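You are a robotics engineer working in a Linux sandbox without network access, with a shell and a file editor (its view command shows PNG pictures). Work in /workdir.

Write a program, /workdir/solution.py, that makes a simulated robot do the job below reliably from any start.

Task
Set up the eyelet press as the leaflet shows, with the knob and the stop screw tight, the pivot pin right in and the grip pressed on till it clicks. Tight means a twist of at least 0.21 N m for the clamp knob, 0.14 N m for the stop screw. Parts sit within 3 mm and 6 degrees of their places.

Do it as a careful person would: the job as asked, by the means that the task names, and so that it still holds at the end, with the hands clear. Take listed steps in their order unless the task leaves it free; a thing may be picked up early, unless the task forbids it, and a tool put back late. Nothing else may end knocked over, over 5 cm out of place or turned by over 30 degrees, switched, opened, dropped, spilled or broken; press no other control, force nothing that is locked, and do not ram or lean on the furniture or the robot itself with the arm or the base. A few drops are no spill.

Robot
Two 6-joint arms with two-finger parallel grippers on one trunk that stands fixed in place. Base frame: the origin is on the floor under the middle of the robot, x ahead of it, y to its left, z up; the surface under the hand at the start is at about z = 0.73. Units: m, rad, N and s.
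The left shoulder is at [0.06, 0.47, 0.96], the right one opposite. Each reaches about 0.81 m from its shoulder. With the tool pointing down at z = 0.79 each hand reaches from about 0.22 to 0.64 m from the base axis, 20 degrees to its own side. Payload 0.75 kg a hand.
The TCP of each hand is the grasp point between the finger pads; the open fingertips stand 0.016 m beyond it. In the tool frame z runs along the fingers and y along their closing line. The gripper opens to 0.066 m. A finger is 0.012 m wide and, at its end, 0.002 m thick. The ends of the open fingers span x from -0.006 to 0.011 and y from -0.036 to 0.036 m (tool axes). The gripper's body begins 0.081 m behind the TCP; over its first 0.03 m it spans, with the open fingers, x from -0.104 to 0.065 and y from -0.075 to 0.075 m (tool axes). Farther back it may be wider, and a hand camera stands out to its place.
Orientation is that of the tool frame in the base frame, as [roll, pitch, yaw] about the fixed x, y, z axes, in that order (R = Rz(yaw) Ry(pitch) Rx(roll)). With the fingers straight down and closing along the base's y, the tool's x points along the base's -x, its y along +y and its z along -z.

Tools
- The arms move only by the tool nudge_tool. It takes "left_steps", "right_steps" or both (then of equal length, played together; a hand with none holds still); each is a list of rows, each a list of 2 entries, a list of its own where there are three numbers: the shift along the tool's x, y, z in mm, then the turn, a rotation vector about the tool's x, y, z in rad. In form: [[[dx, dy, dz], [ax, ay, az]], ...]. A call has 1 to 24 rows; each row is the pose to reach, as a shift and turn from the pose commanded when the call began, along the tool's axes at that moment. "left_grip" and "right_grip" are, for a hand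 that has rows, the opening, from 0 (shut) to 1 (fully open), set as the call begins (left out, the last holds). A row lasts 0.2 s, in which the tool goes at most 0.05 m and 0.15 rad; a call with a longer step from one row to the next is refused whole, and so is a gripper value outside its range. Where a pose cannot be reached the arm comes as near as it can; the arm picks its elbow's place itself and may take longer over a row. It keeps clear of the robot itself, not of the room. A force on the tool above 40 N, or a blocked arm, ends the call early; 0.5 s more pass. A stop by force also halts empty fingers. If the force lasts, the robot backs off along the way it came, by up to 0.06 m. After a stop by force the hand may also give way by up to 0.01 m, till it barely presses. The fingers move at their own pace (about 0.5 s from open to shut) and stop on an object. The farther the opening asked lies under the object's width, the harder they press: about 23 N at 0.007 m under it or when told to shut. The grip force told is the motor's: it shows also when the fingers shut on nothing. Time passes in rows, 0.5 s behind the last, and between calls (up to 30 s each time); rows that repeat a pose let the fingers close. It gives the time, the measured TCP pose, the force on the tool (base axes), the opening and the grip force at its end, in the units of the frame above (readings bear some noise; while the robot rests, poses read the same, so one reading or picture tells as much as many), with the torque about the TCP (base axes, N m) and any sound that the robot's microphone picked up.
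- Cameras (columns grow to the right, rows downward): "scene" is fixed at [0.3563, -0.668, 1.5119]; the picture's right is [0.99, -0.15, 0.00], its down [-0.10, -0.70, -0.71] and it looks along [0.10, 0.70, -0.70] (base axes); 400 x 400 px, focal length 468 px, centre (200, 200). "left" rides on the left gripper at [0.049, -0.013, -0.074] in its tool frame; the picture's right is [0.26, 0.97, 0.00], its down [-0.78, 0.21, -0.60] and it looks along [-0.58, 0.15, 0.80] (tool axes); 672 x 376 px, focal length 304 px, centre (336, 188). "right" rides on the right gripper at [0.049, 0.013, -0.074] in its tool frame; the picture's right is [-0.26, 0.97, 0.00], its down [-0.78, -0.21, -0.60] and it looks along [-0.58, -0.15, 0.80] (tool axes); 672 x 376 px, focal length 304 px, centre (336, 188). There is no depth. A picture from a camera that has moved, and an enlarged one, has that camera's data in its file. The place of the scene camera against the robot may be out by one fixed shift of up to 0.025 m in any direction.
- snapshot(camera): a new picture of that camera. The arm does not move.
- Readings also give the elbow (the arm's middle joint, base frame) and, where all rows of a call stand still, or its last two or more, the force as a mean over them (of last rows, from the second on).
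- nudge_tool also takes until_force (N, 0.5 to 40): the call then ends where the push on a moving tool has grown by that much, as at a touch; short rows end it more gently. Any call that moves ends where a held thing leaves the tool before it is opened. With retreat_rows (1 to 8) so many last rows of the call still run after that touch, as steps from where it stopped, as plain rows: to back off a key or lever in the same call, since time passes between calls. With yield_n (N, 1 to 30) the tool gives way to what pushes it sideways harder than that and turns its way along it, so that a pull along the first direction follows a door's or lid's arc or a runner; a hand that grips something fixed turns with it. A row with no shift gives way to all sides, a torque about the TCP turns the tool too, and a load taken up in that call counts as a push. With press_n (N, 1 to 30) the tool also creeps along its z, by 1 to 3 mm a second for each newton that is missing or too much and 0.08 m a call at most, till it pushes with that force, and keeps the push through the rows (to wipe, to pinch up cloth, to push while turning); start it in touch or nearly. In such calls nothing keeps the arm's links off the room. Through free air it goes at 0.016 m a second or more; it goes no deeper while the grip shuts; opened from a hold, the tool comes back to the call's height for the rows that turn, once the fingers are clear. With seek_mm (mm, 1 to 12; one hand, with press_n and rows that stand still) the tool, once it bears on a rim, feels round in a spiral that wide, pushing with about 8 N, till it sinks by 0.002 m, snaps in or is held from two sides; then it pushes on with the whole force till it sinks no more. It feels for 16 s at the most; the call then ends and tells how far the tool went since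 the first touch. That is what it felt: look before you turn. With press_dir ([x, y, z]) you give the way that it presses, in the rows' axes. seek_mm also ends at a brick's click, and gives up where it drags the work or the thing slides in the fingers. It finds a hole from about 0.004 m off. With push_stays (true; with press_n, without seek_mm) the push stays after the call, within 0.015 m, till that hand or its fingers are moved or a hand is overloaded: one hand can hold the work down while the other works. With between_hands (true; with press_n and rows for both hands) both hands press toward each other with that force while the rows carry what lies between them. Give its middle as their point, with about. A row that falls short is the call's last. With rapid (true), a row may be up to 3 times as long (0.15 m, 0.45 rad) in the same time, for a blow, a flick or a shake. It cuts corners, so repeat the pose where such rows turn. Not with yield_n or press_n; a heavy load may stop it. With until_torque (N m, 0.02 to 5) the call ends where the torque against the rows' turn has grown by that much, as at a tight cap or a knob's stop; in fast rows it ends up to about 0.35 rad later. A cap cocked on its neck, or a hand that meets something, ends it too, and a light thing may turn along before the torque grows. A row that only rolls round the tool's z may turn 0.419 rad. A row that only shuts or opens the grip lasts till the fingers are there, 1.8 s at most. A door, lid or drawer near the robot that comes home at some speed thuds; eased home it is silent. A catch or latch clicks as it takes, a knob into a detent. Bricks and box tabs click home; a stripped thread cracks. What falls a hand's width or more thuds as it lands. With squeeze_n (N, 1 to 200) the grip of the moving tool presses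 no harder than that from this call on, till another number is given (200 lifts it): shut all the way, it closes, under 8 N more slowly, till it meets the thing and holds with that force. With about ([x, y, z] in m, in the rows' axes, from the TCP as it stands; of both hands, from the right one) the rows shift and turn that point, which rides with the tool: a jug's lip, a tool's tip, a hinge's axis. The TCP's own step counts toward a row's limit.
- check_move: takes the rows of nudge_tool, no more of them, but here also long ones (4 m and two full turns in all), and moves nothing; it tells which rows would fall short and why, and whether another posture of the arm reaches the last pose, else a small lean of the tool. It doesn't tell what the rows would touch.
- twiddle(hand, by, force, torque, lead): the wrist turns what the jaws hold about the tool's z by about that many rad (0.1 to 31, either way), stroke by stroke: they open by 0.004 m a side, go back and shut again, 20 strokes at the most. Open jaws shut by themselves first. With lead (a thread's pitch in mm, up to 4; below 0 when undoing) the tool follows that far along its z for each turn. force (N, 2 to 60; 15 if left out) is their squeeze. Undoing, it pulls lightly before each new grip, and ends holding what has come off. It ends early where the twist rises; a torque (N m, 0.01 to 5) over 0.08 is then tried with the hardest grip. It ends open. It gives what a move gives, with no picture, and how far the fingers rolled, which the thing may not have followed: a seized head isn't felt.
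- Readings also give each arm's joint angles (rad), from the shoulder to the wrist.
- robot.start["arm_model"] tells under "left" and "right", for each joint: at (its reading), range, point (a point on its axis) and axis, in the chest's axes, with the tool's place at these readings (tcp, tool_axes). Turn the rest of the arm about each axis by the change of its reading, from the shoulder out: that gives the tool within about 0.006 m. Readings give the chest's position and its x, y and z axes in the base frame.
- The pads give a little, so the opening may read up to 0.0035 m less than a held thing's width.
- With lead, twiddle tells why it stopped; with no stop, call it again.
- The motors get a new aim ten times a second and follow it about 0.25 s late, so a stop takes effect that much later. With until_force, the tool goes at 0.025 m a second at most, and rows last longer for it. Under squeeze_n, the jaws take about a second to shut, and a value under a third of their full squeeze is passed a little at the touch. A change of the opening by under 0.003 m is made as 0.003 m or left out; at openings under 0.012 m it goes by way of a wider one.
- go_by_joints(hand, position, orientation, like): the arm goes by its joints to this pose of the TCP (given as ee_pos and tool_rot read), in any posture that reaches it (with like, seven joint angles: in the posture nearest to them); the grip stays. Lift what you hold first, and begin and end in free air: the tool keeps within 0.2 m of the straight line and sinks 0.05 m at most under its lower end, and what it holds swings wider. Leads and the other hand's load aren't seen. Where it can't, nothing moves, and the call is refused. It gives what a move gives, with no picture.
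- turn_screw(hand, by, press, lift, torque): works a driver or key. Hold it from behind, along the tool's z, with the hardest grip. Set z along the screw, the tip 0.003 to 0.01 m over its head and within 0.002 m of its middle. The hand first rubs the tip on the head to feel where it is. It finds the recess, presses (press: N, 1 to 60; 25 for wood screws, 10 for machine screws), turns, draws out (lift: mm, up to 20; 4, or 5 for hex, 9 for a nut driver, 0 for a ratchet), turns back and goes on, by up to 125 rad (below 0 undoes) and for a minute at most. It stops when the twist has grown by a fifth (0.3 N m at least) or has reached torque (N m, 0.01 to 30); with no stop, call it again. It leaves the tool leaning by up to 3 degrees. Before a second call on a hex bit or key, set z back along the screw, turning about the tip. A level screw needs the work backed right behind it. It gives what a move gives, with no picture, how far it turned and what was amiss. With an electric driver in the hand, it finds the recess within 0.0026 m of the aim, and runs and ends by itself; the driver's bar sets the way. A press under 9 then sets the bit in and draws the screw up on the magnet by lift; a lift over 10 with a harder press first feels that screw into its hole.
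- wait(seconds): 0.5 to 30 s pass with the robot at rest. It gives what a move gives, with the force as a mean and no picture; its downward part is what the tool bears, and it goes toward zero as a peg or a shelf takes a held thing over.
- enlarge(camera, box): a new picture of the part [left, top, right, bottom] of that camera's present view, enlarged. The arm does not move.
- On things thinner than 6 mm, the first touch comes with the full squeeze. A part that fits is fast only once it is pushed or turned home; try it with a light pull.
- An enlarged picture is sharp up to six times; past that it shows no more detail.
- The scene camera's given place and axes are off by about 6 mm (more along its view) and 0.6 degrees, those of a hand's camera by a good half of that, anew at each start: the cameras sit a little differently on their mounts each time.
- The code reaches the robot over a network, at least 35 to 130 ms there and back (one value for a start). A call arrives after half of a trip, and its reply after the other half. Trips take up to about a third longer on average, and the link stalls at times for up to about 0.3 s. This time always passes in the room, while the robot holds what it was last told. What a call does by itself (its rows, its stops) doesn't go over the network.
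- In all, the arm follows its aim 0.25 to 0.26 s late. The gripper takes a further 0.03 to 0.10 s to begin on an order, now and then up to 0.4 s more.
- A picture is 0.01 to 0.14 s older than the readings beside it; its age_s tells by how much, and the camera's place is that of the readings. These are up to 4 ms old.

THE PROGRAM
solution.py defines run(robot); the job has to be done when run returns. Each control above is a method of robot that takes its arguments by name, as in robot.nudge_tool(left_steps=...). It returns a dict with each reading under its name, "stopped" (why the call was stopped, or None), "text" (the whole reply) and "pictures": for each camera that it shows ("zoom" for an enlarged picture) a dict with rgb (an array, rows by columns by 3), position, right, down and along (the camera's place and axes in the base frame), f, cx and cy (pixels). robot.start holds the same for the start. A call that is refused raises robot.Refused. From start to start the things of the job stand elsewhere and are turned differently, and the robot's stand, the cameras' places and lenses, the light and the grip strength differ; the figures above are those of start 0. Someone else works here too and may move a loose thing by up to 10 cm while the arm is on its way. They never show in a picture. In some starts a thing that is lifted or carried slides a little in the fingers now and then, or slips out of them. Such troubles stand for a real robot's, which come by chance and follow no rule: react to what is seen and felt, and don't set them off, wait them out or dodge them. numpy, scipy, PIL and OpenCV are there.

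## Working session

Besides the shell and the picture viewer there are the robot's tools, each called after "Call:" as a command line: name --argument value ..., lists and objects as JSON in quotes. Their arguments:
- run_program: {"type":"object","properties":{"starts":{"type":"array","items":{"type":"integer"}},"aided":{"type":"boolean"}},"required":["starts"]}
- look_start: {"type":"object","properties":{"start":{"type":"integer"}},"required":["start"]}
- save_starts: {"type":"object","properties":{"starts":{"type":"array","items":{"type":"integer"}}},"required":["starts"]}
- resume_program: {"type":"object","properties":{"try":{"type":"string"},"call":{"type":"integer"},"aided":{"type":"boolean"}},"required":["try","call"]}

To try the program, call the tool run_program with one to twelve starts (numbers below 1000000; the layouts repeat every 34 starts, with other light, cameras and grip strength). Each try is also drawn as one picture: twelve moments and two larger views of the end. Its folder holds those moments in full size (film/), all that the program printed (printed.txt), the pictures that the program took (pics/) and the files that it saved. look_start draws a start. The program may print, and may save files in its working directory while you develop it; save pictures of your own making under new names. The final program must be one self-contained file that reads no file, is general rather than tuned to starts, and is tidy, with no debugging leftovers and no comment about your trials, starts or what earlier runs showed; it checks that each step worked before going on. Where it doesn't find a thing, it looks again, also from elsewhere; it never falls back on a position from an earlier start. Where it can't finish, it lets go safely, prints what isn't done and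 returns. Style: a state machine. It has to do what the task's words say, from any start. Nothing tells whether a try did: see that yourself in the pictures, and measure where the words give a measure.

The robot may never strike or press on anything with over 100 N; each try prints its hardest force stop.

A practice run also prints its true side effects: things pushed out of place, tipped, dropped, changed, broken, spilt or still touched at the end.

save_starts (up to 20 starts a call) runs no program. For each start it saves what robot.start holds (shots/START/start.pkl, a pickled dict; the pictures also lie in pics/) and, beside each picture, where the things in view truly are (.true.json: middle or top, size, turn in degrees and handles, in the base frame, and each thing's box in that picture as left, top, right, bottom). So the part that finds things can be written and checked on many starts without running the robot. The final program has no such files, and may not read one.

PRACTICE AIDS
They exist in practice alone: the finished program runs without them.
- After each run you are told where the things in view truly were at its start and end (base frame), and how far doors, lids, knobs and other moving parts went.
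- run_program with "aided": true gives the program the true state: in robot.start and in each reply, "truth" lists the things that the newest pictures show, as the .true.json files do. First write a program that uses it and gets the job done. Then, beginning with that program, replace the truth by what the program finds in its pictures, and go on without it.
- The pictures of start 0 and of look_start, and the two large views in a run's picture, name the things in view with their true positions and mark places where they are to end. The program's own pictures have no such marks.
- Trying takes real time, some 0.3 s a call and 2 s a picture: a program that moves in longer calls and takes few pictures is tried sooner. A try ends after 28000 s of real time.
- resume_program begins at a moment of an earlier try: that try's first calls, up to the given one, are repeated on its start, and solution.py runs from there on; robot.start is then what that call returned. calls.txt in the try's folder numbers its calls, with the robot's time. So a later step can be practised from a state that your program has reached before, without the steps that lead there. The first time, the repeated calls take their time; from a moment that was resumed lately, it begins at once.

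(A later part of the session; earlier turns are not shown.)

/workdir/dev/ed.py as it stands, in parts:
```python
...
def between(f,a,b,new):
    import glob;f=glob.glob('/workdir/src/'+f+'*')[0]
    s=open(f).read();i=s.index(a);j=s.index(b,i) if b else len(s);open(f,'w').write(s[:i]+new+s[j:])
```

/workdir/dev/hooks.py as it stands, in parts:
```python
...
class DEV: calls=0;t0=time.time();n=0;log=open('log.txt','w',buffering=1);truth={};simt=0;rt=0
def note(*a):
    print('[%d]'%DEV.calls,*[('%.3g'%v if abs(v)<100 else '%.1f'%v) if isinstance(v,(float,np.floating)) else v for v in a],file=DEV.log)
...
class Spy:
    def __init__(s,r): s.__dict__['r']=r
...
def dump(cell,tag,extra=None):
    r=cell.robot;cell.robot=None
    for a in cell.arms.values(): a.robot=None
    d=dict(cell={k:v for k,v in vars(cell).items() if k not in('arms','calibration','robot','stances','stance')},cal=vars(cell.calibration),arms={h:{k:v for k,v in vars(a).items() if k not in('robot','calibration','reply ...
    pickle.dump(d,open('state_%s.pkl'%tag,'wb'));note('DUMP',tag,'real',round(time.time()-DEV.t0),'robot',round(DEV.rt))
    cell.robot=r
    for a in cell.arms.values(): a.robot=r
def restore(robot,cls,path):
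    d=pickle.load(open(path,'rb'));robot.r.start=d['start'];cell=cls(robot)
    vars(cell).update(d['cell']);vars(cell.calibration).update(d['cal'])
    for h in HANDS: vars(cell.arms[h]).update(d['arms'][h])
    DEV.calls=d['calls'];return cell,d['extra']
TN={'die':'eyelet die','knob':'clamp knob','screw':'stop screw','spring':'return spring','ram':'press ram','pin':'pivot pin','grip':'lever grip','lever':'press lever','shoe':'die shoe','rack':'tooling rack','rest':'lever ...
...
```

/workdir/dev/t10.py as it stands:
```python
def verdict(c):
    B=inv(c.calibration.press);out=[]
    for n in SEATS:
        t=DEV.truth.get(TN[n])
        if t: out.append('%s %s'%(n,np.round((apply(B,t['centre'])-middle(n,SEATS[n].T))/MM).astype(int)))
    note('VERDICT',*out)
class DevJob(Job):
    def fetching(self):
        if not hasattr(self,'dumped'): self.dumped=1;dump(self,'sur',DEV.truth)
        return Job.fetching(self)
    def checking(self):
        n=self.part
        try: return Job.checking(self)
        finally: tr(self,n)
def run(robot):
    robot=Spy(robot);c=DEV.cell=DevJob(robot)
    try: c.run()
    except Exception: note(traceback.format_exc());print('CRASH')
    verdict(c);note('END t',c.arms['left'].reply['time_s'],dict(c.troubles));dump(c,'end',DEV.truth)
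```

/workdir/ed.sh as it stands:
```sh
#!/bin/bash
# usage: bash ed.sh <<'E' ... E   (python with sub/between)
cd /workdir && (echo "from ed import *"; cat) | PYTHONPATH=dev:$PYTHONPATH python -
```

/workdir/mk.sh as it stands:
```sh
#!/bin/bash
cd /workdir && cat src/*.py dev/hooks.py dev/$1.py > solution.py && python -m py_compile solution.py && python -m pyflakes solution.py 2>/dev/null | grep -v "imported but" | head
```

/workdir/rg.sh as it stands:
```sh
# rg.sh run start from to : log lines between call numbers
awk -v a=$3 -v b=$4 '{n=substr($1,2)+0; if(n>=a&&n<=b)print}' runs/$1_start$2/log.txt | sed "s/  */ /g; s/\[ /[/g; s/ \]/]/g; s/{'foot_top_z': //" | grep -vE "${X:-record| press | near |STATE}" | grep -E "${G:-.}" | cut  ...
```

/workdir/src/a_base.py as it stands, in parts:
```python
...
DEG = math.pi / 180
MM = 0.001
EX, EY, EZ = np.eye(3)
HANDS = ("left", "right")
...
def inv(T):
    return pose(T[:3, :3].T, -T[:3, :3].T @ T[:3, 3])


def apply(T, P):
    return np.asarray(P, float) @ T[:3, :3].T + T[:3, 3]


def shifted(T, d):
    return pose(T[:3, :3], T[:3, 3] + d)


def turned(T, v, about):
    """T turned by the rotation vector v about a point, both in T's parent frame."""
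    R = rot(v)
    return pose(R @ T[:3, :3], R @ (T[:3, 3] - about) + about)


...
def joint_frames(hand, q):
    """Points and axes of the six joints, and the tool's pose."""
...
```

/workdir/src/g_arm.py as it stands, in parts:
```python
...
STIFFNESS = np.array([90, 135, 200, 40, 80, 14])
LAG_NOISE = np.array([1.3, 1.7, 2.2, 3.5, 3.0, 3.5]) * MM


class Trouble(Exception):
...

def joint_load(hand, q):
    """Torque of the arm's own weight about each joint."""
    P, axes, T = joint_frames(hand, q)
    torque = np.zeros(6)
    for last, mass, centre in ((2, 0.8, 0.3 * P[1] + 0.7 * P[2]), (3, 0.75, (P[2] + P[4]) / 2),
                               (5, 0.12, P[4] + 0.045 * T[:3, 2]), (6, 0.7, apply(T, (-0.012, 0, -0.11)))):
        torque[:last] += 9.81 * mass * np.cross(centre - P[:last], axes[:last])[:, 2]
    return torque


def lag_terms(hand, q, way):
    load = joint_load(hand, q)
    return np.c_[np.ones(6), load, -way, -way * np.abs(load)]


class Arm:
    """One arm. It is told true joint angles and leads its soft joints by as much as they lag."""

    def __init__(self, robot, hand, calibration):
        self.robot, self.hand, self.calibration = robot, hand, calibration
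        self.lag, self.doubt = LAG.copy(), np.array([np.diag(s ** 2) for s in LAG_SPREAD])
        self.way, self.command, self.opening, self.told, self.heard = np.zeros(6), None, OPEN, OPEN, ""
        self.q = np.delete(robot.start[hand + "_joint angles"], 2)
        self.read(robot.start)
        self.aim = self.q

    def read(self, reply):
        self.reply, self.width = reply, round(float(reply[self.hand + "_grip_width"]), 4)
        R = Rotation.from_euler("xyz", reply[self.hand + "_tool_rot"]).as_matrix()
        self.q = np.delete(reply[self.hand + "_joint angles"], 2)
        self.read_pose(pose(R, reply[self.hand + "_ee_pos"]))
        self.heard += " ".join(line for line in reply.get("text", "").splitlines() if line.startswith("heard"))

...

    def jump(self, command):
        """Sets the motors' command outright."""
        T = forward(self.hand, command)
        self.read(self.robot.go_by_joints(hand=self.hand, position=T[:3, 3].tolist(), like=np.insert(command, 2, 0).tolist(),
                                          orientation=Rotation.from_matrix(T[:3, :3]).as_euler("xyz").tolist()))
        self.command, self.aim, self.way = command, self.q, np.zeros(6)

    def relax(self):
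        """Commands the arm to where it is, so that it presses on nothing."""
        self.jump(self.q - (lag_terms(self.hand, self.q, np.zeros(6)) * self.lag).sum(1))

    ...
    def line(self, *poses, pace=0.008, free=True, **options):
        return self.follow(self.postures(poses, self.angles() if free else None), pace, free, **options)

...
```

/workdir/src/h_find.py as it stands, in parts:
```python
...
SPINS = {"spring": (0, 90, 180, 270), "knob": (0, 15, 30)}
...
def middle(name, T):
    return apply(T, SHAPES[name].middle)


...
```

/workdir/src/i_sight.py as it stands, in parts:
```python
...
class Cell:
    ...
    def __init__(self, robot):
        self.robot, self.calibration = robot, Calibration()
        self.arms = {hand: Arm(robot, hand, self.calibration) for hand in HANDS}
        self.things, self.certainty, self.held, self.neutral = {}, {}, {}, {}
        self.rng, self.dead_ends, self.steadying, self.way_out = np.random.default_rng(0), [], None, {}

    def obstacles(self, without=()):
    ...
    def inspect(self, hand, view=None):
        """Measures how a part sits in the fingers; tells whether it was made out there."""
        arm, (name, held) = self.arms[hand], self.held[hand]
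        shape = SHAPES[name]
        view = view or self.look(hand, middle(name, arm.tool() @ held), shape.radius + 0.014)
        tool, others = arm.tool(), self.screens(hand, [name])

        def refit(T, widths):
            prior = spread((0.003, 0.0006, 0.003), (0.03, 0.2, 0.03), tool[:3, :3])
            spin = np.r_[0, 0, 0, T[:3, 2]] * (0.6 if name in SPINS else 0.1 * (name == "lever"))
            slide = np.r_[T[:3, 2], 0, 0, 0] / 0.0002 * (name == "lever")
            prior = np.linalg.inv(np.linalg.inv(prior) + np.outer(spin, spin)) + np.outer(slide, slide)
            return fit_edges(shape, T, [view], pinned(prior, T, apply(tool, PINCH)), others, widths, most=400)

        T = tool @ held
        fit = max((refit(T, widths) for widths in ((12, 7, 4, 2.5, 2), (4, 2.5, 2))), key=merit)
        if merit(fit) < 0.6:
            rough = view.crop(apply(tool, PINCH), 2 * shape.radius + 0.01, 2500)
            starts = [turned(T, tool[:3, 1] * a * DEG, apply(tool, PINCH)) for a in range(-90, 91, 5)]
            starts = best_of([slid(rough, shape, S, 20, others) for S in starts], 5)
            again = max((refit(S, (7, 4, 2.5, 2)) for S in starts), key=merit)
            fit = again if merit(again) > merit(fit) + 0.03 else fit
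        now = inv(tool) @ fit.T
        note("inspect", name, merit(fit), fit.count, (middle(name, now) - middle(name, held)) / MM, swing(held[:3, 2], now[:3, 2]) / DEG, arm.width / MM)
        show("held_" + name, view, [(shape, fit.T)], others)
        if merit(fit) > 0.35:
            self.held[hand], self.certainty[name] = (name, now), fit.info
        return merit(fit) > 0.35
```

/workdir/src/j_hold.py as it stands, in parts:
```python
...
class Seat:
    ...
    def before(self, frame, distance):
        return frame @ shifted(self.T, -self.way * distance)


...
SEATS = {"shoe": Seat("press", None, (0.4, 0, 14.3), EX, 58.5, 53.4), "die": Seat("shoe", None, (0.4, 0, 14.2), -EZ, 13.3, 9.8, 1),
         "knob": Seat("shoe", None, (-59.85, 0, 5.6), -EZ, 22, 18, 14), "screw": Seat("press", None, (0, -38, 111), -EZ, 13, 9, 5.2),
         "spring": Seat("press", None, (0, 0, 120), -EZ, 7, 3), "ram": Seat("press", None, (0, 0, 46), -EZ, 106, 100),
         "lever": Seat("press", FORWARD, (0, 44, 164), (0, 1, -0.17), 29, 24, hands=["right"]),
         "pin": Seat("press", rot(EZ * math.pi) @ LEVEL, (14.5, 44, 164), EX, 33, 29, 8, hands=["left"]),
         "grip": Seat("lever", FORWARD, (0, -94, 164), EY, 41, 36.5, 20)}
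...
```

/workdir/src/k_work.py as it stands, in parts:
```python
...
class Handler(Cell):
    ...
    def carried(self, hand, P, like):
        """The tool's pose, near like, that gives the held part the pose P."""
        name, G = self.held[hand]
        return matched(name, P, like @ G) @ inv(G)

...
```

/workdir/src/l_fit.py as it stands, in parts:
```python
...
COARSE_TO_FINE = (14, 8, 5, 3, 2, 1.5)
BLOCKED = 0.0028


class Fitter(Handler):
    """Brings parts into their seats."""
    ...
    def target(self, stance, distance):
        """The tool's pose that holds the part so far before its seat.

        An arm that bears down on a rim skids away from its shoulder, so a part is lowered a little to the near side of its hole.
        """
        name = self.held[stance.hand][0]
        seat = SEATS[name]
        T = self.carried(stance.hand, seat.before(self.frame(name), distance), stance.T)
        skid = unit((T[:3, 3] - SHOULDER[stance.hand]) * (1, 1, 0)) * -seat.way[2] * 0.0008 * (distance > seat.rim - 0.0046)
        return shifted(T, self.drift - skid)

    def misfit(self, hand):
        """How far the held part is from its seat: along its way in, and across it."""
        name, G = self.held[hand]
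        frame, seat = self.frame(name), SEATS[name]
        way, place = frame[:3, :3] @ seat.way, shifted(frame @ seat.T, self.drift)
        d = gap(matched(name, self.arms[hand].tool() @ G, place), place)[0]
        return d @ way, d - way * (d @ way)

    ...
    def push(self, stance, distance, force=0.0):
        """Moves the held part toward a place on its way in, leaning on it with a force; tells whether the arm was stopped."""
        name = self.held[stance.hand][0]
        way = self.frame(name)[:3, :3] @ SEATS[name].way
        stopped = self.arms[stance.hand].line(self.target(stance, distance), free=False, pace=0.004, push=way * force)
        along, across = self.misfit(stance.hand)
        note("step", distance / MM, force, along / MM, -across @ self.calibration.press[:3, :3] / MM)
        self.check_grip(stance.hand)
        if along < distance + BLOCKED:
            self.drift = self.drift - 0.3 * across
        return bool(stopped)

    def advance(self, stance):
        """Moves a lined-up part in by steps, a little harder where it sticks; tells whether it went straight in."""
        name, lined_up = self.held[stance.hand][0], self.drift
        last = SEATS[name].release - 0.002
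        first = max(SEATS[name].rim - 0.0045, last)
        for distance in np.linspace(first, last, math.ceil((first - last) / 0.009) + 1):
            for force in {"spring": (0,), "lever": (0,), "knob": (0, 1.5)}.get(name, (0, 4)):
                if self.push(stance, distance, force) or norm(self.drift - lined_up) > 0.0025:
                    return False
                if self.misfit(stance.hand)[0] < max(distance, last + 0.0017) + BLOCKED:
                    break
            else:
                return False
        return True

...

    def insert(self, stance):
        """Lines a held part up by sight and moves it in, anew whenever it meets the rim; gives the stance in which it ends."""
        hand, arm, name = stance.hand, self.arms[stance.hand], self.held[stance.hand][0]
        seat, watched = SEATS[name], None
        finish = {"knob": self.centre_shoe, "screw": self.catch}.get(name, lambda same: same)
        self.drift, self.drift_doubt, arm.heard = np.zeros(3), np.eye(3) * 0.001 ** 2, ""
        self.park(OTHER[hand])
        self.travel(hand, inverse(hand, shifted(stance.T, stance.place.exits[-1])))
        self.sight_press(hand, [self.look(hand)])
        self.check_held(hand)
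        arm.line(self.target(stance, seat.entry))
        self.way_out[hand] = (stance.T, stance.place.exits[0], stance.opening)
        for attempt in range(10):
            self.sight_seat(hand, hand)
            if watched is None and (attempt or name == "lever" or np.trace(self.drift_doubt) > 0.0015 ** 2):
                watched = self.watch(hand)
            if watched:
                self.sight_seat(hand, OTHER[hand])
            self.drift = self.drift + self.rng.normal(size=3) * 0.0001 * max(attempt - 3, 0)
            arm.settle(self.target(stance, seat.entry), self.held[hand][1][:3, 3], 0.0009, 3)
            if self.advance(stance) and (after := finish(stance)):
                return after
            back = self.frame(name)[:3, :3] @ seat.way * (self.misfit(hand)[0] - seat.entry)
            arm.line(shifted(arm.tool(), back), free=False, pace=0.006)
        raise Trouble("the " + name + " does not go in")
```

```bash
cd /workdir && python - <<'E'
import cv2,glob,numpy as np
d='runs/038_start3/dbg/'
ims=[]
for p,box in (('0569*held*',None),('0569*near_lever*',None),('0908*near_lever*',None)):
    im=cv2.imread(glob.glob(d+p)[0]);ims.append(cv2.resize(im[:,190:440],None,fx=1.8,fy=1.8,interpolation=cv2.INTER_CUBIC))
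cv2.imwrite('pics/m2.png',np.hstack(ims))
E
grep -h "TRUE lever" runs/038_*/log.txt | cut -c1-80 | awk 'NR%2'; sed -n '/^def lever_shape/,/^$/p' src/c_models.py; X=zzz G="inspect lever" W=100 bash rg.sh 038 3 545 600
```

```text
[1156] TRUE lever [  5.46 -41.11 164.37] yaw 104.0 tilt 91 
[882] TRUE lever [  2.58 -41.33 163.81] yaw 105.0 tilt 91 
[906] TRUE lever [ -3.97 -40.45 163.52] yaw 105.0 tilt 91 
[970] TRUE lever [  0.93 -37.99 163.85] yaw 91 tilt 91 
[789] TRUE lever [  2.67 -33.7  163.69] yaw 77 tilt 91 
def lever_shape():
    """Origin in the eye; z runs to the tang, y along the eye, x up."""
    s = Shape(0.8)
    h, w, shoulder, tang, end = V(7.64), V(6.05), V(138.18), V(4.72), V(174.63)
    s.prism([(shoulder, -h), (shoulder, h)] + arc(0, 0, h, 90, 270, 12), -w, w, ALONG_Y)
    profile = [(tang, shoulder), (tang, V(172.45)), (V(2.11), end)]
    s.lathe([(tang + 1, shoulder)] + profile + [(0, end)], n=24)
    s.rod(profile)
    eye = V(4.68)
    for side in (1, -1):
        s.hole(eye, w, pose(rot(EX * side * 90 * DEG)))
    return s.done()

[554] inspect lever 0.851 336 [0.73 -0.52 2.24] [-0.08 -2.85 -0.21] 11.9
[558] inspect lever 0.848 335 [-0.05 -0.06 -0.14] [0.05 -0.24 0.17] 11.9
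[560] inspect lever 0.845 339 [0.04 -0.14 0.17] [0.1 -0.02 0.32] 11.9
[569] inspect lever 0.825 239 [0.04 0.05 0.16] [-0.07 0.06 -0.22] 11.9
[577] inspect lever 0.834 240 [0.03 -0.02 0.2] [-0.03 -0.4 -0.11] 11.9
[585] inspect lever 0.853 341 [-0.01 -0.14 -0.01] [0.04 -0.01 0.13] 11.9
[593] inspect lever 0.829 240 [-0.02 0.11 0.01] [-0.06 -0.17 -0.22] 11.9
```

View /workdir/pics/m2.png

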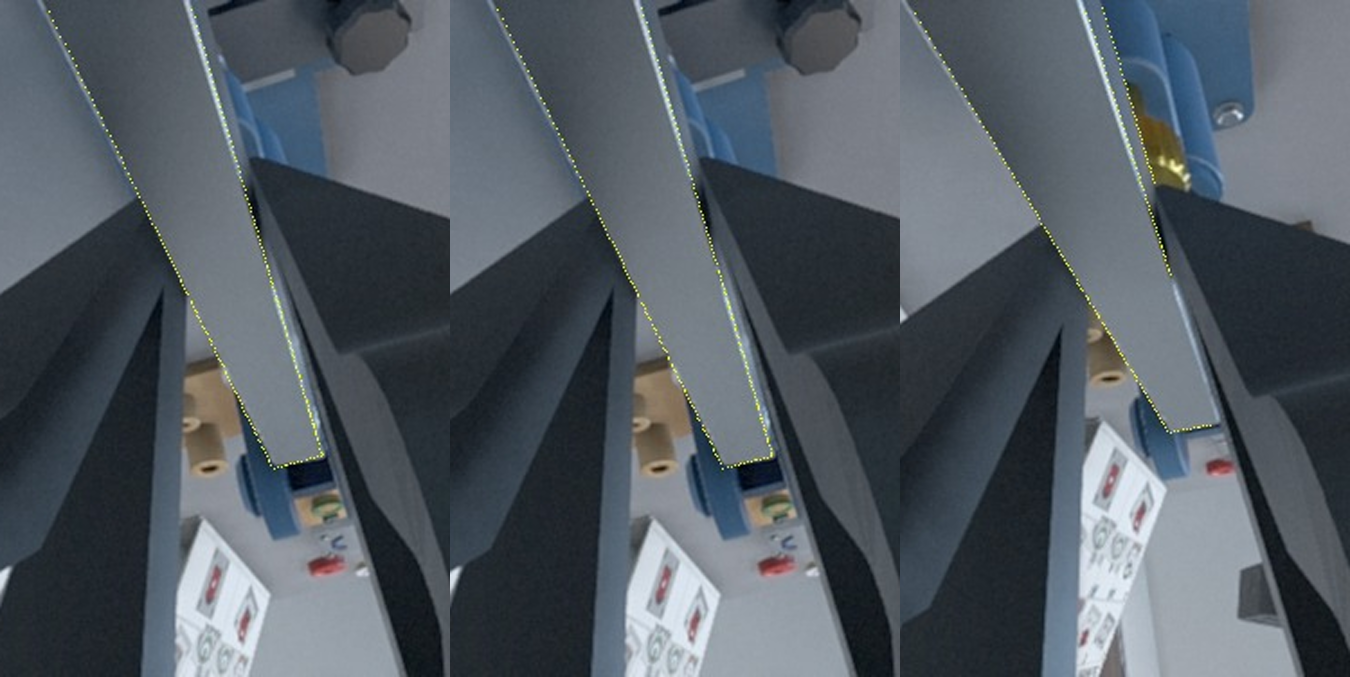

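```bash
cd /workdir && f(){ X=zzz G="step|drift" W=60 bash rg.sh 038 $1 $2 $3 | sed 's/step //; s/^\[[0-9]*\] //; s/ off .*//' | awk '{printf "%s%s", (($1=="drift"&&p!="drift")?"\n":" | "), $0; p=$1}' | cut -c1-230; echo; }; echo die0; f 0 184 292; echo screw10; a=$(grep "STATE inserting screw" runs/038_start10/log.txt | head -1 | tr -dc '0-9'); f 10 $a $((a+160)); echo shoe3;  f 3 83 150 | head -6
```

```text
die0

drift [0.07 -0.48 0.05] | 5.3 0 9.78 [1.11 1.35 -0.] | 5.3 4 9.58 [1.66 1.67 -0.]
drift [0.03 -0.14 0.34] | 5.3 0 9.47 [0.22 1.06 -0.] | 5.3 4 9.29 [0.94 1.58 -0.]
drift [-0.15 -0.08 0.23] | 5.3 0 9.44 [-0.01 0.55 -0.] | 5.3 4 9.11 [0.63 0.46 0.]
drift [-0.05 -0.03 0.34] | 5.3 0 9.62 [0.28 0.92 -0.] | 5.3 4 9.48 [1.38 0.99 0.]
drift [-0.24 0.05 0.42] | 5.3 0 9.86 [0.69 1.19 -0.] | 5.3 4 9.71 [1.32 1.6 -0.]
drift [-0.31 0.24 0.33] | 5.3 0 9.94 [1.51 -0.94 0.] | 5.3 4 9.81 [1.97 -0.56 0.]
drift [-0.2 -0.03 0.2] | 5.3 0 9.79 [0.86 1.26 -0.] | 5.3 4 9.68 [1.34 2.31 -0.]
drift [0.07 -0.28 0.29] | 5.3 0 9.4 [1.63 1.03 0.] | 5.3 4 9.26 [2.26 1.29 0.]
drift [-0.15 -0.16 0.43] | 5.3 0 9.4 [0.03 1.33 -0.] | 5.3 4 9.39 [0.82 1.25 -0.]
drift [0.06 0.03 0.37] | 5.3 0 9.55 [0.02 0.2 -0.] | 5.3 4 9.19 [0.54 0.48 0.]
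drift [-0.42 -0.3 0.1] | 5.3 0 9.44 [1.07 0.09 -0.] | 5.3 4 8.94 [1.29 0.09 -0.]
drift [-0.5 -0.33 0.04] | 5.3 0 6.54 [-0.74 -0.53 -0.] | -1 0 0.378 [-0.55 -0.09 0.]

screw10

drift [-0.53 0.07 0.08] | 4.5 0 8.83 [-2.05 -0.67 0.] | 4.5 4 -0.602 [-2.26 1.45 -0.] | 3.2 0 -0.601 [-1.56 0.58 -0.] | 4.3 0 4 [-0.13 0.7 0.] | 7.6 0 9.06 [-0.65 0.9 0.]
drift [-0.79 0.29 0.27] | drift [-0.79 0.29 0.27] | 4.5 0 4.6 [0.07 0.45 0.] | 3.2 0 1.23 [0.21 0.28 0.] | 4.3 0 4.01 [0.37 -0.77 0.] | 7.61 0 10.7 [0.68 -0.25 0.]
drift [-0.18 -0.02 0.17] | drift [-0.18 -0.02 0.17] | 4.5 0 3.47 [0.52 0.53 0.] | 3.2 0 2.17 [0.85 -0.54 0.] | 4.3 0 3.88 [0.28 -0.77 0.] | 7.48 0 7.09 [0.45 -0.55 0.]
drift [0.22 -0.28 0.25] | drift [0.22 -0.28 0.25] | 4.5 0 3.91 [-0.12 2.1 0.] | 3.2 0 1.82 [-0.16 1.69 0.] | 4.3 0 4.43 [0.13 0.16 0.] | 8.03 0 10.2 [0.59 -0.31 0.]
drift [0.29 0.09 0.1] | drift [0.29 0.09 0.1] | 4.5 0 3.74 [-1.13 0.7 0.] | 3.2 0 2.36 [-1.07 0.82 0.] | 4.3 0 3.85 [-0.52 0.91 0.] | 7.45 0 6.77 [-0.7 1.21 0.]
drift [-0.12 0.43 -0.05] | drift [-0.12 0.43 -0.05] | 4.5 0 3.29 [-0.27 1.72 0.] | 3.2 0 2.29 [0.05 1.47 0.] | 4.3 0 3.04 [-0.04 0.99 0.] | 6.64 0 5.57 [-0.46 2.1 0.]
drift [-0.05 0.85 -0.1] | drift [-0.05 0.85 -0.1] | 4.5 0 4.14 [0.16 1.52 0.] | 3.2 0 1.56 [-0.25 1.43 0.] | 4.3 0 5.43 [0.03 0.88 0.] | 9.03 0 11.6 [0.2 0.51 0.]
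drift [0.09 0.64 -0.05] | drift [0.09 0.64 -0.05] | 4.5 0 4.83 [-0.43 1.96 0.] | 3.2 0 3.73 [-0.02 1.07 0.] | 4.3 0 4.87 [-1.14 1.06 0.] | 8.47 0 9.83 [-1.53 2.07 0.]
drift [-0.13 0.77 -0.06] | drift [-0.13 0.77 -0.06] | 4.5 0 4.78 [-0.36 1.13 0.] | 3.2 0 1.92 [-0.42 1.06 0.] | 4.3 0 3.9 [0.11 0.91 0.] | 7.5 0 6.35 [-0.57 1.63 0.]
drift [-0.05 0.9 -0.35] | drift [-0.05 0.9 -0.35] | 4.5 0 4.85 [-0.27 1.55 0.] | 3.2 0 2.17 [-0.2 1.52 0.] | 4.3 0 4.06 [0.64 0.06 0.] | 7.66 0 8.15 [0.2 1.12 0.]

shoe3

drift [0.19 -0.08 0.09] | 48.9 0 54.1 [-0. -1.07 -0.2] | 48.9 4 53.9 [-0. -1.05 -0.49]
drift [0.18 0.05 0.09] | drift [-0.12 0.11 0.42] | 48.9 0 53.4 [-0. -0.41 -0.58] | 48.9 4 53.3 [-0. -0.57 -0.69]
drift [-0.2 0.09 0.2] | drift [-0.47 0.13 0.32] | 48.9 0 53.5 [-0. -0.59 -0.32] | 48.9 4 53.1 [-0. -0.45 -0.49]
drift [-0.41 0.05 0.38] | drift [-0.24 0.05 0.35] | 48.9 0 49.9 [-0. 0.32 -0.38] | 40.4 0 42.1 [-0. 0.52 -0.42] | 31.9 0 32.8 [-0. -0.51 -0.49] | 23.5 0 24.7 [-0. -0.02 0.15] | 15 0 15.2 [-0. 0.17 -0.06] | 6.48 0 7.72 [-0. -0.18 -
```

```bash
cd /workdir && grep -n "lag_terms\|joint_load" src/*.py dev/hooks.py dev/t10.py | cut -c1-60; bash ed.sh <<'E'
between('g_','def joint_load','class Arm','''def joint_load(hand, q, held):
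    """Torque about each joint of the arm's weight and that of the part it holds, if any."""
    P, axes, T = joint_frames(hand, q)
    lumps = [(2, 0.8, 0.3 * P[1] + 0.7 * P[2]), (3, 0.75, (P[2] + P[4]) / 2), (5, 0.12, P[4] + 0.045 * T[:3, 2]),
             (6, 0.7, apply(T, (-0.012, 0, -0.11)))]
    if held:
        lumps.append((6, MASSES.get(held[0], 0.03), middle(held[0], T @ held[1])))
    torque = np.zeros(6)
    for last, mass, centre in lumps:
        torque[:last] += 9.81 * mass * np.cross(centre - P[:last], axes[:last])[:, 2]
    return torque


''')
sub('g_','''LAG_NOISE = np.array([1.3, 1.7, 2.2, 3.5, 3.0, 3.5]) * MM
''','''LAG_NOISE = np.array([1.3, 1.7, 2.2, 3.5, 3.0, 3.5]) * MM
MASSES = {"shoe": 0.2, "ram": 0.15, "lever": 0.2}
''')
sub('g_','''    def __init__(self, robot, hand, calibration):
        self.robot, self.hand, self.calibration = robot, hand, calibration
''','''    def __init__(self, robot, hand, calibration, held):
        self.robot, self.hand, self.calibration, self.held = robot, hand, calibration, held
''')
sub('g_','''    def jump(self, command):''','''    def lag_terms(self, q, way):
        load = joint_load(self.hand, q, self.held.get(self.hand))
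        return np.c_[np.ones(6), load, -way, -way * np.abs(load)]

    def jump(self, command):''')
import re
p='/workdir/src/g_arm.py';s=open(p).read();s=s.replace('lag_terms(self.hand, ','self.lag_terms(');open(p,'w').write(s)
sub('i_','''        self.arms = {hand: Arm(robot, hand, self.calibration) for hand in HANDS}
        self.things, self.certainty, self.held, self.neutral = {}, {}, {}, {}
''','''        self.things, self.certainty, self.held, self.neutral = {}, {}, {}, {}
        self.arms = {hand: Arm(robot, hand, self.calibration, self.held) for hand in HANDS}
''')
sub('i_','''            spin = np.r_[0, 0, 0, T[:3, 2]] * (0.6 if name in SPINS else 0.1 * (name == "lever"))
            slide = np.r_[T[:3, 2], 0, 0, 0] / 0.0002 * (name == "lever")
            prior = np.linalg.inv(np.linalg.inv(prior) + np.outer(spin, spin)) + np.outer(slide, slide)
''','''            slide, spin = np.r_[T[:3, 2], 0, 0, 0], np.r_[0, 0, 0, T[:3, 2]]
            if name == "lever":
                prior = prior + np.outer(slide, slide) / 0.0002 ** 2 + np.outer(spin, spin) / 0.001 ** 2
            if name in SPINS:
                prior = np.linalg.inv(np.linalg.inv(prior) + np.outer(spin, spin) * 0.6 ** 2)
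''')
sub('i_','''        """Measures how a part sits in the fingers; tells whether it was made out there."""''','''        """Measures how a part sits in the fingers, but for the lever's slide and roll; tells whether it was made out there."""''')
between('l_','''        name = self.held[stance.hand][0]
        seat = SEATS[name]
        T = self.carried(''','''        skid =''','''        name = self.held[stance.hand][0]
        seat, frame = SEATS[name], self.frame(name)
        P = seat.before(frame, distance)
        T = self.carried(stance.hand, turned(P, frame[:3, 0] * -DIP * (name == "lever"), P[:3, 3]), stance.T)
''')
sub('l_','''BLOCKED = 0.0028
''','''BLOCKED = 0.0028
# The lever goes in nose down, clear of the ram.
DIP = 3 * DEG
''')
sub('l_','''self.drift = self.drift - 0.3 * across
''','''self.drift = self.drift - 0.3 * across * (1, 1, name != "lever")
''')
sub('l_','''            for force in {"spring": (0,), "lever": (0,), "knob": (0, 1.5)}.get(name, (0, 4)):''','''            forces = {"spring": (0,), "knob": (0, 1.5), "lever": (0,) if distance == first else (0, 3), "pin": (0, 4, 7)}
            for force in forces.get(name, (0, 4)):''')
sub('l_','''    def insert(self, stance):''','''    def cradle(self, stance):
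        """Sets the lever's nose on the floor between the cheeks and slides it to the back, where its eye lines up with their holes."""
        arm = self.arms[stance.hand]
        for depth in (0.001, 0.002, 0.003, 0.004, 0.005):
            arm.line(shifted(self.target(stance, 0.002), -EZ * depth), free=False, pace=0.004)
            note("cradle", depth / MM, self.misfit(stance.hand)[0] / MM, -self.misfit(stance.hand)[1][2] / MM)
            if self.misfit(stance.hand)[1][2] > 0.001:
                break
        arm.line(shifted(self.target(stance, -0.002), -EZ * depth), free=False, pace=0.004)
        note("cradle", self.misfit(stance.hand)[0] / MM, -self.misfit(stance.hand)[1][2] / MM)
        return stance

    def insert(self, stance):''')
sub('l_','''"screw": self.catch}''','''"screw": self.catch, "lever": self.cradle}''')
E
grep -n "^SPINS" src/*.py
python - <<'E'
p='/workdir/dev/hooks.py';s=open(p).read()
s=s.replace("if k not in('robot','calibration','reply')}","if k not in('robot','calibration','reply','held')}")
s=s.replace("    for h in HANDS: vars(cell.arms[h]).update(d['arms'][h])\n","    for h in HANDS: vars(cell.arms[h]).update(d['arms'][h],held=cell.held)\n")
s+='''DEV.moves=[]
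def _follow(s,path,pace=0.035,free=True,push=(0,0,0),_f=Arm.follow,**o):
    q0,c0,lag,n0=s.q,s.command,s.lag.copy(),DEV.calls
    r=_f(s,path,pace,free,push,**o)
    DEV.moves.append(dict(n0=n0,n=DEV.calls,hand=s.hand,free=free,pace=pace,push=push,q0=q0,c0=c0,q=s.q,c=s.command,aim=s.aim,way=s.way,lag=lag,held=s.held.get(s.hand),stopped=r,raw=s.reply[s.hand+'_joint angles'],F=s.reply[s.hand+'_ft_force'],M=s.reply[s.hand+'_torque'],t=s.reply['time_s']))
    return r
Arm.follow=_follow
'''
open(p,'w').write(s)
p='/workdir/dev/t10.py';s=open(p).read()
s=s.replace("dump(c,'end',DEV.truth)","dump(c,'end',DEV.truth);pickle.dump(DEV.moves,open('moves.pkl','wb'))")
open(p,'w').write(s)
E
./mk.sh t10; df -h /workdir | tail -1; du -sh runs
```

```text
src/g_arm.py:19:def joint_load(hand, q):
src/g_arm.py:29:def lag_terms(hand, q, way):
src/g_arm.py:30:    load = joint_load(hand, q)
src/g_arm.py:78:        self.jump(self.q - (lag_terms(self.h
src/g_arm.py:114:                    commands.append(here - 
src/g_arm.py:116:                commands.append(q - (lag_te
src/g_arm.py:130:        terms = lag_terms(self.hand, self.q
src/h_find.py:11:SPINS = {"spring": (0, 90, 180, 270), "knob": (0, 15, 30)}
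/dev/vda        252G  6.1G   76G   8% /
4.6G	runs
```

Call:
run_program --starts '[7,12,14,15,16,18,19,5]' --aided true

```text
start 7: the program ran to its end; ended at 3327 s after 1172 calls; force stops 0; side effects: none; picture: runs/039_start7/film.png
truly, at the start (base frame, m): die shoe middle [0.576, -0.252, 0.735], turned 41.0 degrees; eyelet die middle [0.306, -0.028, 0.742], turned 50.0 degrees; return spring middle [0.322, 0.165, 0.743], turned -26.0 degrees; press ram middle [0.522, 0.224, 0.797], turned -56.0 degrees; press lever middle [0.368, -0.291, 0.762], turned 153.0 degrees; pivot pin middle [0.288, -0.246, 0.755], turned -82.0 degrees; clamp knob middle [0.496, 0.022, 0.744], turned 151.0 degrees; stop screw middle [0.476, 0.22, 0.753], turned -14.0 degrees; lever grip middle [0.306, -0.35, 0.759], turned -82.0 degrees; tooling rack middle [0.487, 0.166, 0.752], turned -56.0 degrees; lever rest middle [0.329, -0.301, 0.742], turned -82.0 degrees
truly, at the end (base frame, m): die shoe middle [0.457, -0.128, 0.749], turned -87.0 degrees; eyelet die middle [0.489, -0.127, 0.756], turned -50.0 degrees; return spring middle [0.489, -0.127, 0.863], turned 16.0 degrees; press ram middle [0.522, 0.225, 0.797], turned -50.0 degrees; press lever middle [0.368, -0.291, 0.762], turned 155.0 degrees; pivot pin middle [0.334, -0.004, 0.737], turned -35.0 degrees; clamp knob middle [0.429, -0.13, 0.755], turned 101.0 degrees; stop screw middle [0.491, -0.165, 0.858], turned -132.0 degrees; lever grip middle [0.323, 0.105, 0.741], turned -30.0 degrees; lower tape shell middle [0.355, 0.711, 0.74], turned -107.0 degrees; small parts board middle [0.432, 0.441, 0.741], turned -87.0 degrees; brake ring middle [0.461, 0.418, 0.751], turned -87.0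 degrees; tape spool middle [0.399, 0.793, 0.737], turned -72.0 degrees; board cover middle [0.478, -0.708, 0.743], turned 3.0 degrees; lever rest middle [0.329, -0.3, 0.742], turned -82.0 degrees
Not fitted, or not confirmed: ram, lever, pin, grip

start 12: the program ran to its end; ended at 2115 s after 781 calls; force stops 0; side effects: none; picture: runs/039_start12/film.png
truly, at the start (base frame, m): die shoe middle [0.366, 0.25, 0.735], turned 102.0 degrees; eyelet die middle [0.637, 0.032, 0.742], turned -174.0 degrees; return spring middle [0.55, 0.238, 0.743], turned -116.0 degrees; press ram middle [0.441, 0.131, 0.797], turned -42.0 degrees; press lever middle [0.644, -0.336, 0.762], turned 134.0 degrees; pivot pin middle [0.583, -0.267, 0.755], turned -101.0 degrees; clamp knob middle [0.615, 0.076, 0.744], turned -67.0 degrees; stop screw middle [0.437, 0.073, 0.753], turned -68.0 degrees; lever grip middle [0.566, -0.371, 0.759], turned -102.0 degrees; tooling rack middle [0.421, 0.066, 0.752], turned -42.0 degrees
truly, at the end (base frame, m): die shoe middle [0.498, -0.132, 0.749], turned -79.0 degrees; eyelet die middle [0.531, -0.125, 0.756], turned -104.0 degrees; return spring middle [0.531, -0.126, 0.863], turned 178.0 degrees; press ram middle [0.531, -0.126, 0.831], turned 23.0 degrees; press lever middle [0.538, -0.165, 0.894], turned 99.0 degrees; pivot pin middle [0.513, -0.084, 0.894], turned -79.0 degrees; clamp knob middle [0.472, -0.138, 0.755], turned 121.0 degrees; stop screw middle [0.538, -0.163, 0.858], turned 5.0 degrees; lever grip middle [0.554, -0.252, 0.893], turned 13.0 degrees; lower tape shell middle [0.282, 0.685, 0.74], turned -99.0 degrees; spring drum middle [0.417, 0.461, 0.746], turned -79.0 degrees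; rewind button middle [0.371, 0.398, 0.747], turned -79.0 degrees; small parts board middle [0.395, 0.428, 0.741], turned -79.0 degrees; tape spool middle [0.315, 0.772, 0.737], turned -64.0 degrees; brake ring middle [0.428, 0.409, 0.751], turned -79.0 degrees; sewing tape leaflet middle [0.611, 0.644, 0.863], turned -79.0 degrees
The press is set up.

start 14: the program ran to its end; ended at 2059 s after 753 calls; force stops 0; side effects: none; picture: runs/039_start14/film.png
truly, at the start (base frame, m): die shoe middle [0.557, 0.176, 0.735], turned -2.0 degrees; eyelet die middle [0.269, 0.252, 0.754], turned 91.0 degrees; return spring middle [0.512, 0.153, 0.743], turned -41.0 degrees; press ram middle [0.403, 0.318, 0.797], turned -60.0 degrees; press lever middle [0.368, -0.252, 0.762], turned 130.0 degrees; pivot pin middle [0.311, -0.18, 0.755], turned -105.0 degrees; clamp knob middle [0.452, 0.097, 0.744], turned 5.0 degrees; stop screw middle [0.393, 0.134, 0.741], turned 58.0 degrees; lever grip middle [0.288, -0.282, 0.759], turned -105.0 degrees; lever rest middle [0.328, -0.246, 0.742], turned -105.0 degrees; tooling rack middle [0.363, 0.262, 0.752], turned -60.0 degrees
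truly, at the end (base frame, m): die shoe middle [0.407, -0.046, 0.749], turned -87.0 degrees; eyelet die middle [0.44, -0.045, 0.756], turned -48.0 degrees; press ram middle [0.44, -0.044, 0.831], turned -61.0 degrees; press lever middle [0.443, -0.084, 0.894], turned 88.0 degrees; pivot pin middle [0.427, -0.001, 0.894], turned -86.0 degrees; clamp knob middle [0.38, -0.048, 0.755], turned 152.0 degrees; stop screw middle [0.442, -0.082, 0.858], turned 179.0 degrees; lever grip middle [0.45, -0.172, 0.893], turned 30.0 degrees; small parts board middle [0.378, 0.523, 0.741], turned -86.0 degrees; board cover middle [0.432, -0.626, 0.743], turned 4.0 degrees
The press is set up.

start 15: the program ran to its end; ended at 631 s after 255 calls; force stops 0; side effects: none; picture: runs/039_start15/film.png
truly, at the start (base frame, m): die shoe middle [0.499, 0.147, 0.735], turned -52.0 degrees; eyelet die middle [0.391, 0.29, 0.742], turned 137.0 degrees; return spring middle [0.363, 0.343, 0.743], turned 173.0 degrees; press ram middle [0.396, 0.483, 0.797], turned -88.0 degrees; press lever middle [0.371, -0.061, 0.762], turned 170.0 degrees; pivot pin middle [0.281, -0.042, 0.755], turned -65.0 degrees; clamp knob middle [0.437, 0.433, 0.744], turned 37.0 degrees; stop screw middle [0.308, 0.28, 0.741], turned -25.0 degrees; lever grip middle [0.329, -0.136, 0.759], turned -65.0 degrees; lever rest middle [0.337, -0.082, 0.742], turned -65.0 degrees; tooling rack middle [0.335, 0.452, 0.752], turned -88.0 degrees
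truly, at the end (base frame, m): die shoe middle [0.352, 0.154, 0.749], turned -77.0 degrees; eyelet die middle [0.434, 0.04, 0.741], turned -19.0 degrees; return spring middle [0.363, 0.343, 0.743], turned 173.0 degrees; press ram middle [0.396, 0.482, 0.797], turned -88.0 degrees; press lever middle [0.371, -0.061, 0.762], turned 170.0 degrees; pivot pin middle [0.281, -0.042, 0.755], turned -65.0 degrees; clamp knob middle [0.594, 0.099, 0.74], turned -21.0 degrees; stop screw middle [0.308, 0.28, 0.741], turned -25.0 degrees; lever grip middle [0.329, -0.136, 0.759], turned -65.0 degrees; tooling rack middle [0.335, 0.452, 0.752], turned -88.0 degrees; board cover middle [0.469, -0.414, 0.743], turned 13.0 degrees
Not fitted, or not confirmed: knob, screw, spring, ram, lever, pin, grip

start 16: the program ran to its end; ended at 2244 s after 1276 calls; force stops 1, the hardest at 54 N; side effects: none; picture: runs/039_start16/film.png
truly, at the start (base frame, m): die shoe middle [0.262, 0.138, 0.735], turned -110.0 degrees; eyelet die middle [0.489, 0.12, 0.742], turned 151.0 degrees; return spring middle [0.279, 0.376, 0.74], turned 98.0 degrees; press ram middle [0.449, 0.462, 0.797], turned -81.0 degrees; press lever middle [0.509, -0.101, 0.762], turned 160.0 degrees; pivot pin middle [0.424, -0.067, 0.755], turned -75.0 degrees; clamp knob middle [0.484, 0.314, 0.744], turned 178.0 degrees; stop screw middle [0.366, 0.413, 0.753], turned -170.0 degrees; lever grip middle [0.454, -0.167, 0.759], turned -75.0 degrees; lever rest middle [0.472, -0.116, 0.742], turned -75.0 degrees
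truly, at the end (base frame, m): die shoe middle [0.372, 0.103, 0.749], turned -84.0 degrees; eyelet die middle [0.355, -0.169, 0.74], turned 141.0 degrees; press ram middle [0.449, 0.462, 0.797], turned -81.0 degrees; press lever middle [0.509, -0.101, 0.762], turned 160.0 degrees; clamp knob middle [0.484, 0.314, 0.744], turned 178.0 degrees; stop screw middle [0.366, 0.413, 0.753], turned -170.0 degrees; rewind button middle [0.291, 0.643, 0.747], turned -84.0 degrees; brake ring middle [0.349, 0.649, 0.751], turned -84.0 degrees; small parts board middle [0.318, 0.671, 0.741], turned -84.0 degrees; board cover middle [0.422, -0.475, 0.743], turned 6.0 degrees; tooling rack middle [0.392, 0.424, 0.752], turned -81.0 degrees
Not fitted, or not confirmed: die, knob, screw, spring, ram, lever, pin, grip

start 18: the program ran to its end; ended at 1944 s after 714 calls; force stops 2, the hardest at 40 N; side effects: none; picture: runs/039_start18/film.png
truly, at the start (base frame, m): die shoe middle [0.298, 0.113, 0.735], turned -150.0 degrees; eyelet die middle [0.566, 0.295, 0.742], turned -76.0 degrees; return spring middle [0.307, 0.372, 0.743], turned 60.0 degrees; press ram middle [0.499, 0.352, 0.797], turned -92.0 degrees; press lever middle [0.391, -0.096, 0.762], turned 170.0 degrees; pivot pin middle [0.301, -0.076, 0.755], turned -66.0 degrees; clamp knob middle [0.457, 0.246, 0.744], turned -54.0 degrees; stop screw middle [0.4, 0.209, 0.741], turned 77.0 degrees; lever grip middle [0.347, -0.17, 0.759], turned -66.0 degrees; lever rest middle [0.356, -0.117, 0.742], turned -66.0 degrees; eyelet press leaflet middle [0.651, -0.032, 0.863], turned -82.0 degrees; tooling rack middle [0.436, 0.327, 0.752], turned -92.0 degrees
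truly, at the end (base frame, m): die shoe middle [0.412, 0.034, 0.749], turned -91.0 degrees; eyelet die middle [0.445, 0.033, 0.756], turned 120.0 degrees; return spring middle [0.445, 0.032, 0.863], turned 115.0 degrees; press ram middle [0.445, 0.033, 0.831], turned -166.0 degrees; press lever middle [0.445, -0.006, 0.894], turned 97.0 degrees; pivot pin middle [0.436, 0.077, 0.894], turned -91.0 degrees; clamp knob middle [0.385, 0.034, 0.755], turned -167.0 degrees; stop screw middle [0.444, -0.005, 0.858], turned -175.0 degrees; lever grip middle [0.443, -0.095, 0.893], turned 83.0 degrees; board cover middle [0.39, -0.546, 0.743], turned -1.0 degrees; brake ring middle [0.457, 0.578, 0.751], turned -91.0 degrees; small parts board middle [0.429, 0.603, 0.741], turned -91.0 degrees
The press is set up.

start 19: the program ran to its end; ended at 1985 s after 711 calls; force stops 0; side effects: none; picture: runs/039_start19/film.png
truly, at the start (base frame, m): die shoe middle [0.505, -0.129, 0.735], turned -143.0 degrees; return spring middle [0.236, 0.123, 0.743], turned 154.0 degrees; press ram middle [0.454, 0.077, 0.797], turned -119.0 degrees; press lever middle [0.492, -0.345, 0.762], turned -177.0 degrees; pivot pin middle [0.4, -0.346, 0.755], turned -52.0 degrees; clamp knob middle [0.456, -0.025, 0.744], turned -171.0 degrees; stop screw middle [0.408, -0.012, 0.741], turned 87.0 degrees; lever grip middle [0.467, -0.427, 0.759], turned -52.0 degrees; tooling rack middle [0.386, 0.083, 0.752], turned -119.0 degrees; lever rest middle [0.463, -0.373, 0.742], turned -52.0 degrees; rewind button middle [0.293, 0.355, 0.747], turned -83.0 degrees
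truly, at the end (base frame, m): die shoe middle [0.377, -0.184, 0.749], turned -83.0 degrees; eyelet die middle [0.41, -0.18, 0.756], turned 124.0 degrees; return spring middle [0.41, -0.18, 0.863], turned 108.0 degrees; press ram middle [0.41, -0.18, 0.831], turned -50.0 degrees; press lever middle [0.412, -0.22, 0.894], turned 93.0 degrees; pivot pin middle [0.396, -0.137, 0.894], turned -84.0 degrees; clamp knob middle [0.35, -0.187, 0.755], turned 99.0 degrees; stop screw middle [0.414, -0.218, 0.858], turned -135.0 degrees; lever grip middle [0.42, -0.308, 0.893], turned 7.0 degrees; small parts board middle [0.32, 0.383, 0.741], turned -83.0 degrees; rewind button middle [0.293, 0.355, 0.747], turned -83.0 degrees; brake ring middle [0.351, 0.362, 0.751], turned -83.0 degrees; board cover middle [0.431, -0.762, 0.743], turned 7.0 degrees; lever rest middle [0.463, -0.373, 0.742], turned -52.0 degrees
The press is set up.

start 5: the program ran to its end; ended at 2672 s after 1000 calls; force stops 1, the hardest at 40 N; side effects: ep lever is still touched; picture: runs/039_start5/film.png
truly, at the start (base frame, m): die shoe middle [0.321, 0.023, 0.735], turned 86.0 degrees; eyelet die middle [0.242, 0.147, 0.742], turned 111.0 degrees; return spring middle [0.531, 0.28, 0.743], turned 86.0 degrees; press ram middle [0.379, 0.294, 0.797], turned -56.0 degrees; press lever middle [0.517, -0.09, 0.762], turned -153.0 degrees; pivot pin middle [0.433, -0.129, 0.755], turned -28.0 degrees; clamp knob middle [0.444, 0.174, 0.744], turned 97.0 degrees; stop screw middle [0.311, 0.239, 0.753], turned -109.0 degrees; lever grip middle [0.527, -0.175, 0.759], turned -28.0 degrees; tooling rack middle [0.344, 0.236, 0.752], turned -56.0 degrees; lever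 rest middle [0.502, -0.128, 0.742], turned -28.0 degrees; brake ring middle [0.242, 0.484, 0.751], turned -57.0 degrees; small parts board middle [0.205, 0.489, 0.741], turned -57.0 degrees
truly, at the end (base frame, m): die shoe middle [0.509, 0.007, 0.749], turned -57.0 degrees; eyelet die middle [0.537, 0.025, 0.756], turned -113.0 degrees; press ram middle [0.536, 0.025, 0.831], turned -54.0 degrees; press lever middle [0.555, -0.01, 0.903], turned 118.0 degrees; pivot pin middle [0.504, 0.056, 0.894], turned -57.0 degrees; clamp knob middle [0.486, -0.008, 0.755], turned 135.0 degrees; stop screw middle [0.557, -0.007, 0.858], turned 147.0 degrees; lever grip middle [0.531, -0.177, 0.759], turned -62.0 degrees; lever rest middle [0.507, -0.128, 0.742], turned -30.0 degrees; eyelet press leaflet middle [0.784, 0.149, 0.863], turned -55.0 degrees; sewing tape leaflet middle [0.325, 0.77, 0.863], turned -57.0 degrees; brake ring middle [0.242, 0.484, 0.751], turned -57.0 degrees; small parts board middle [0.205, 0.489, 0.741], turned -57.0 degrees; tooling rack middle [0.346, 0.241, 0.752], turned -56.0 degrees
The right hand could not be parked: the right arm was stopped: stopped in row 12 (right hand): the force on the tool passed its limit at 40 N (the readings are from after the stop); the commanded pose is now the measured one
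Not fitted, or not confirmed: lever, pin, grip
```

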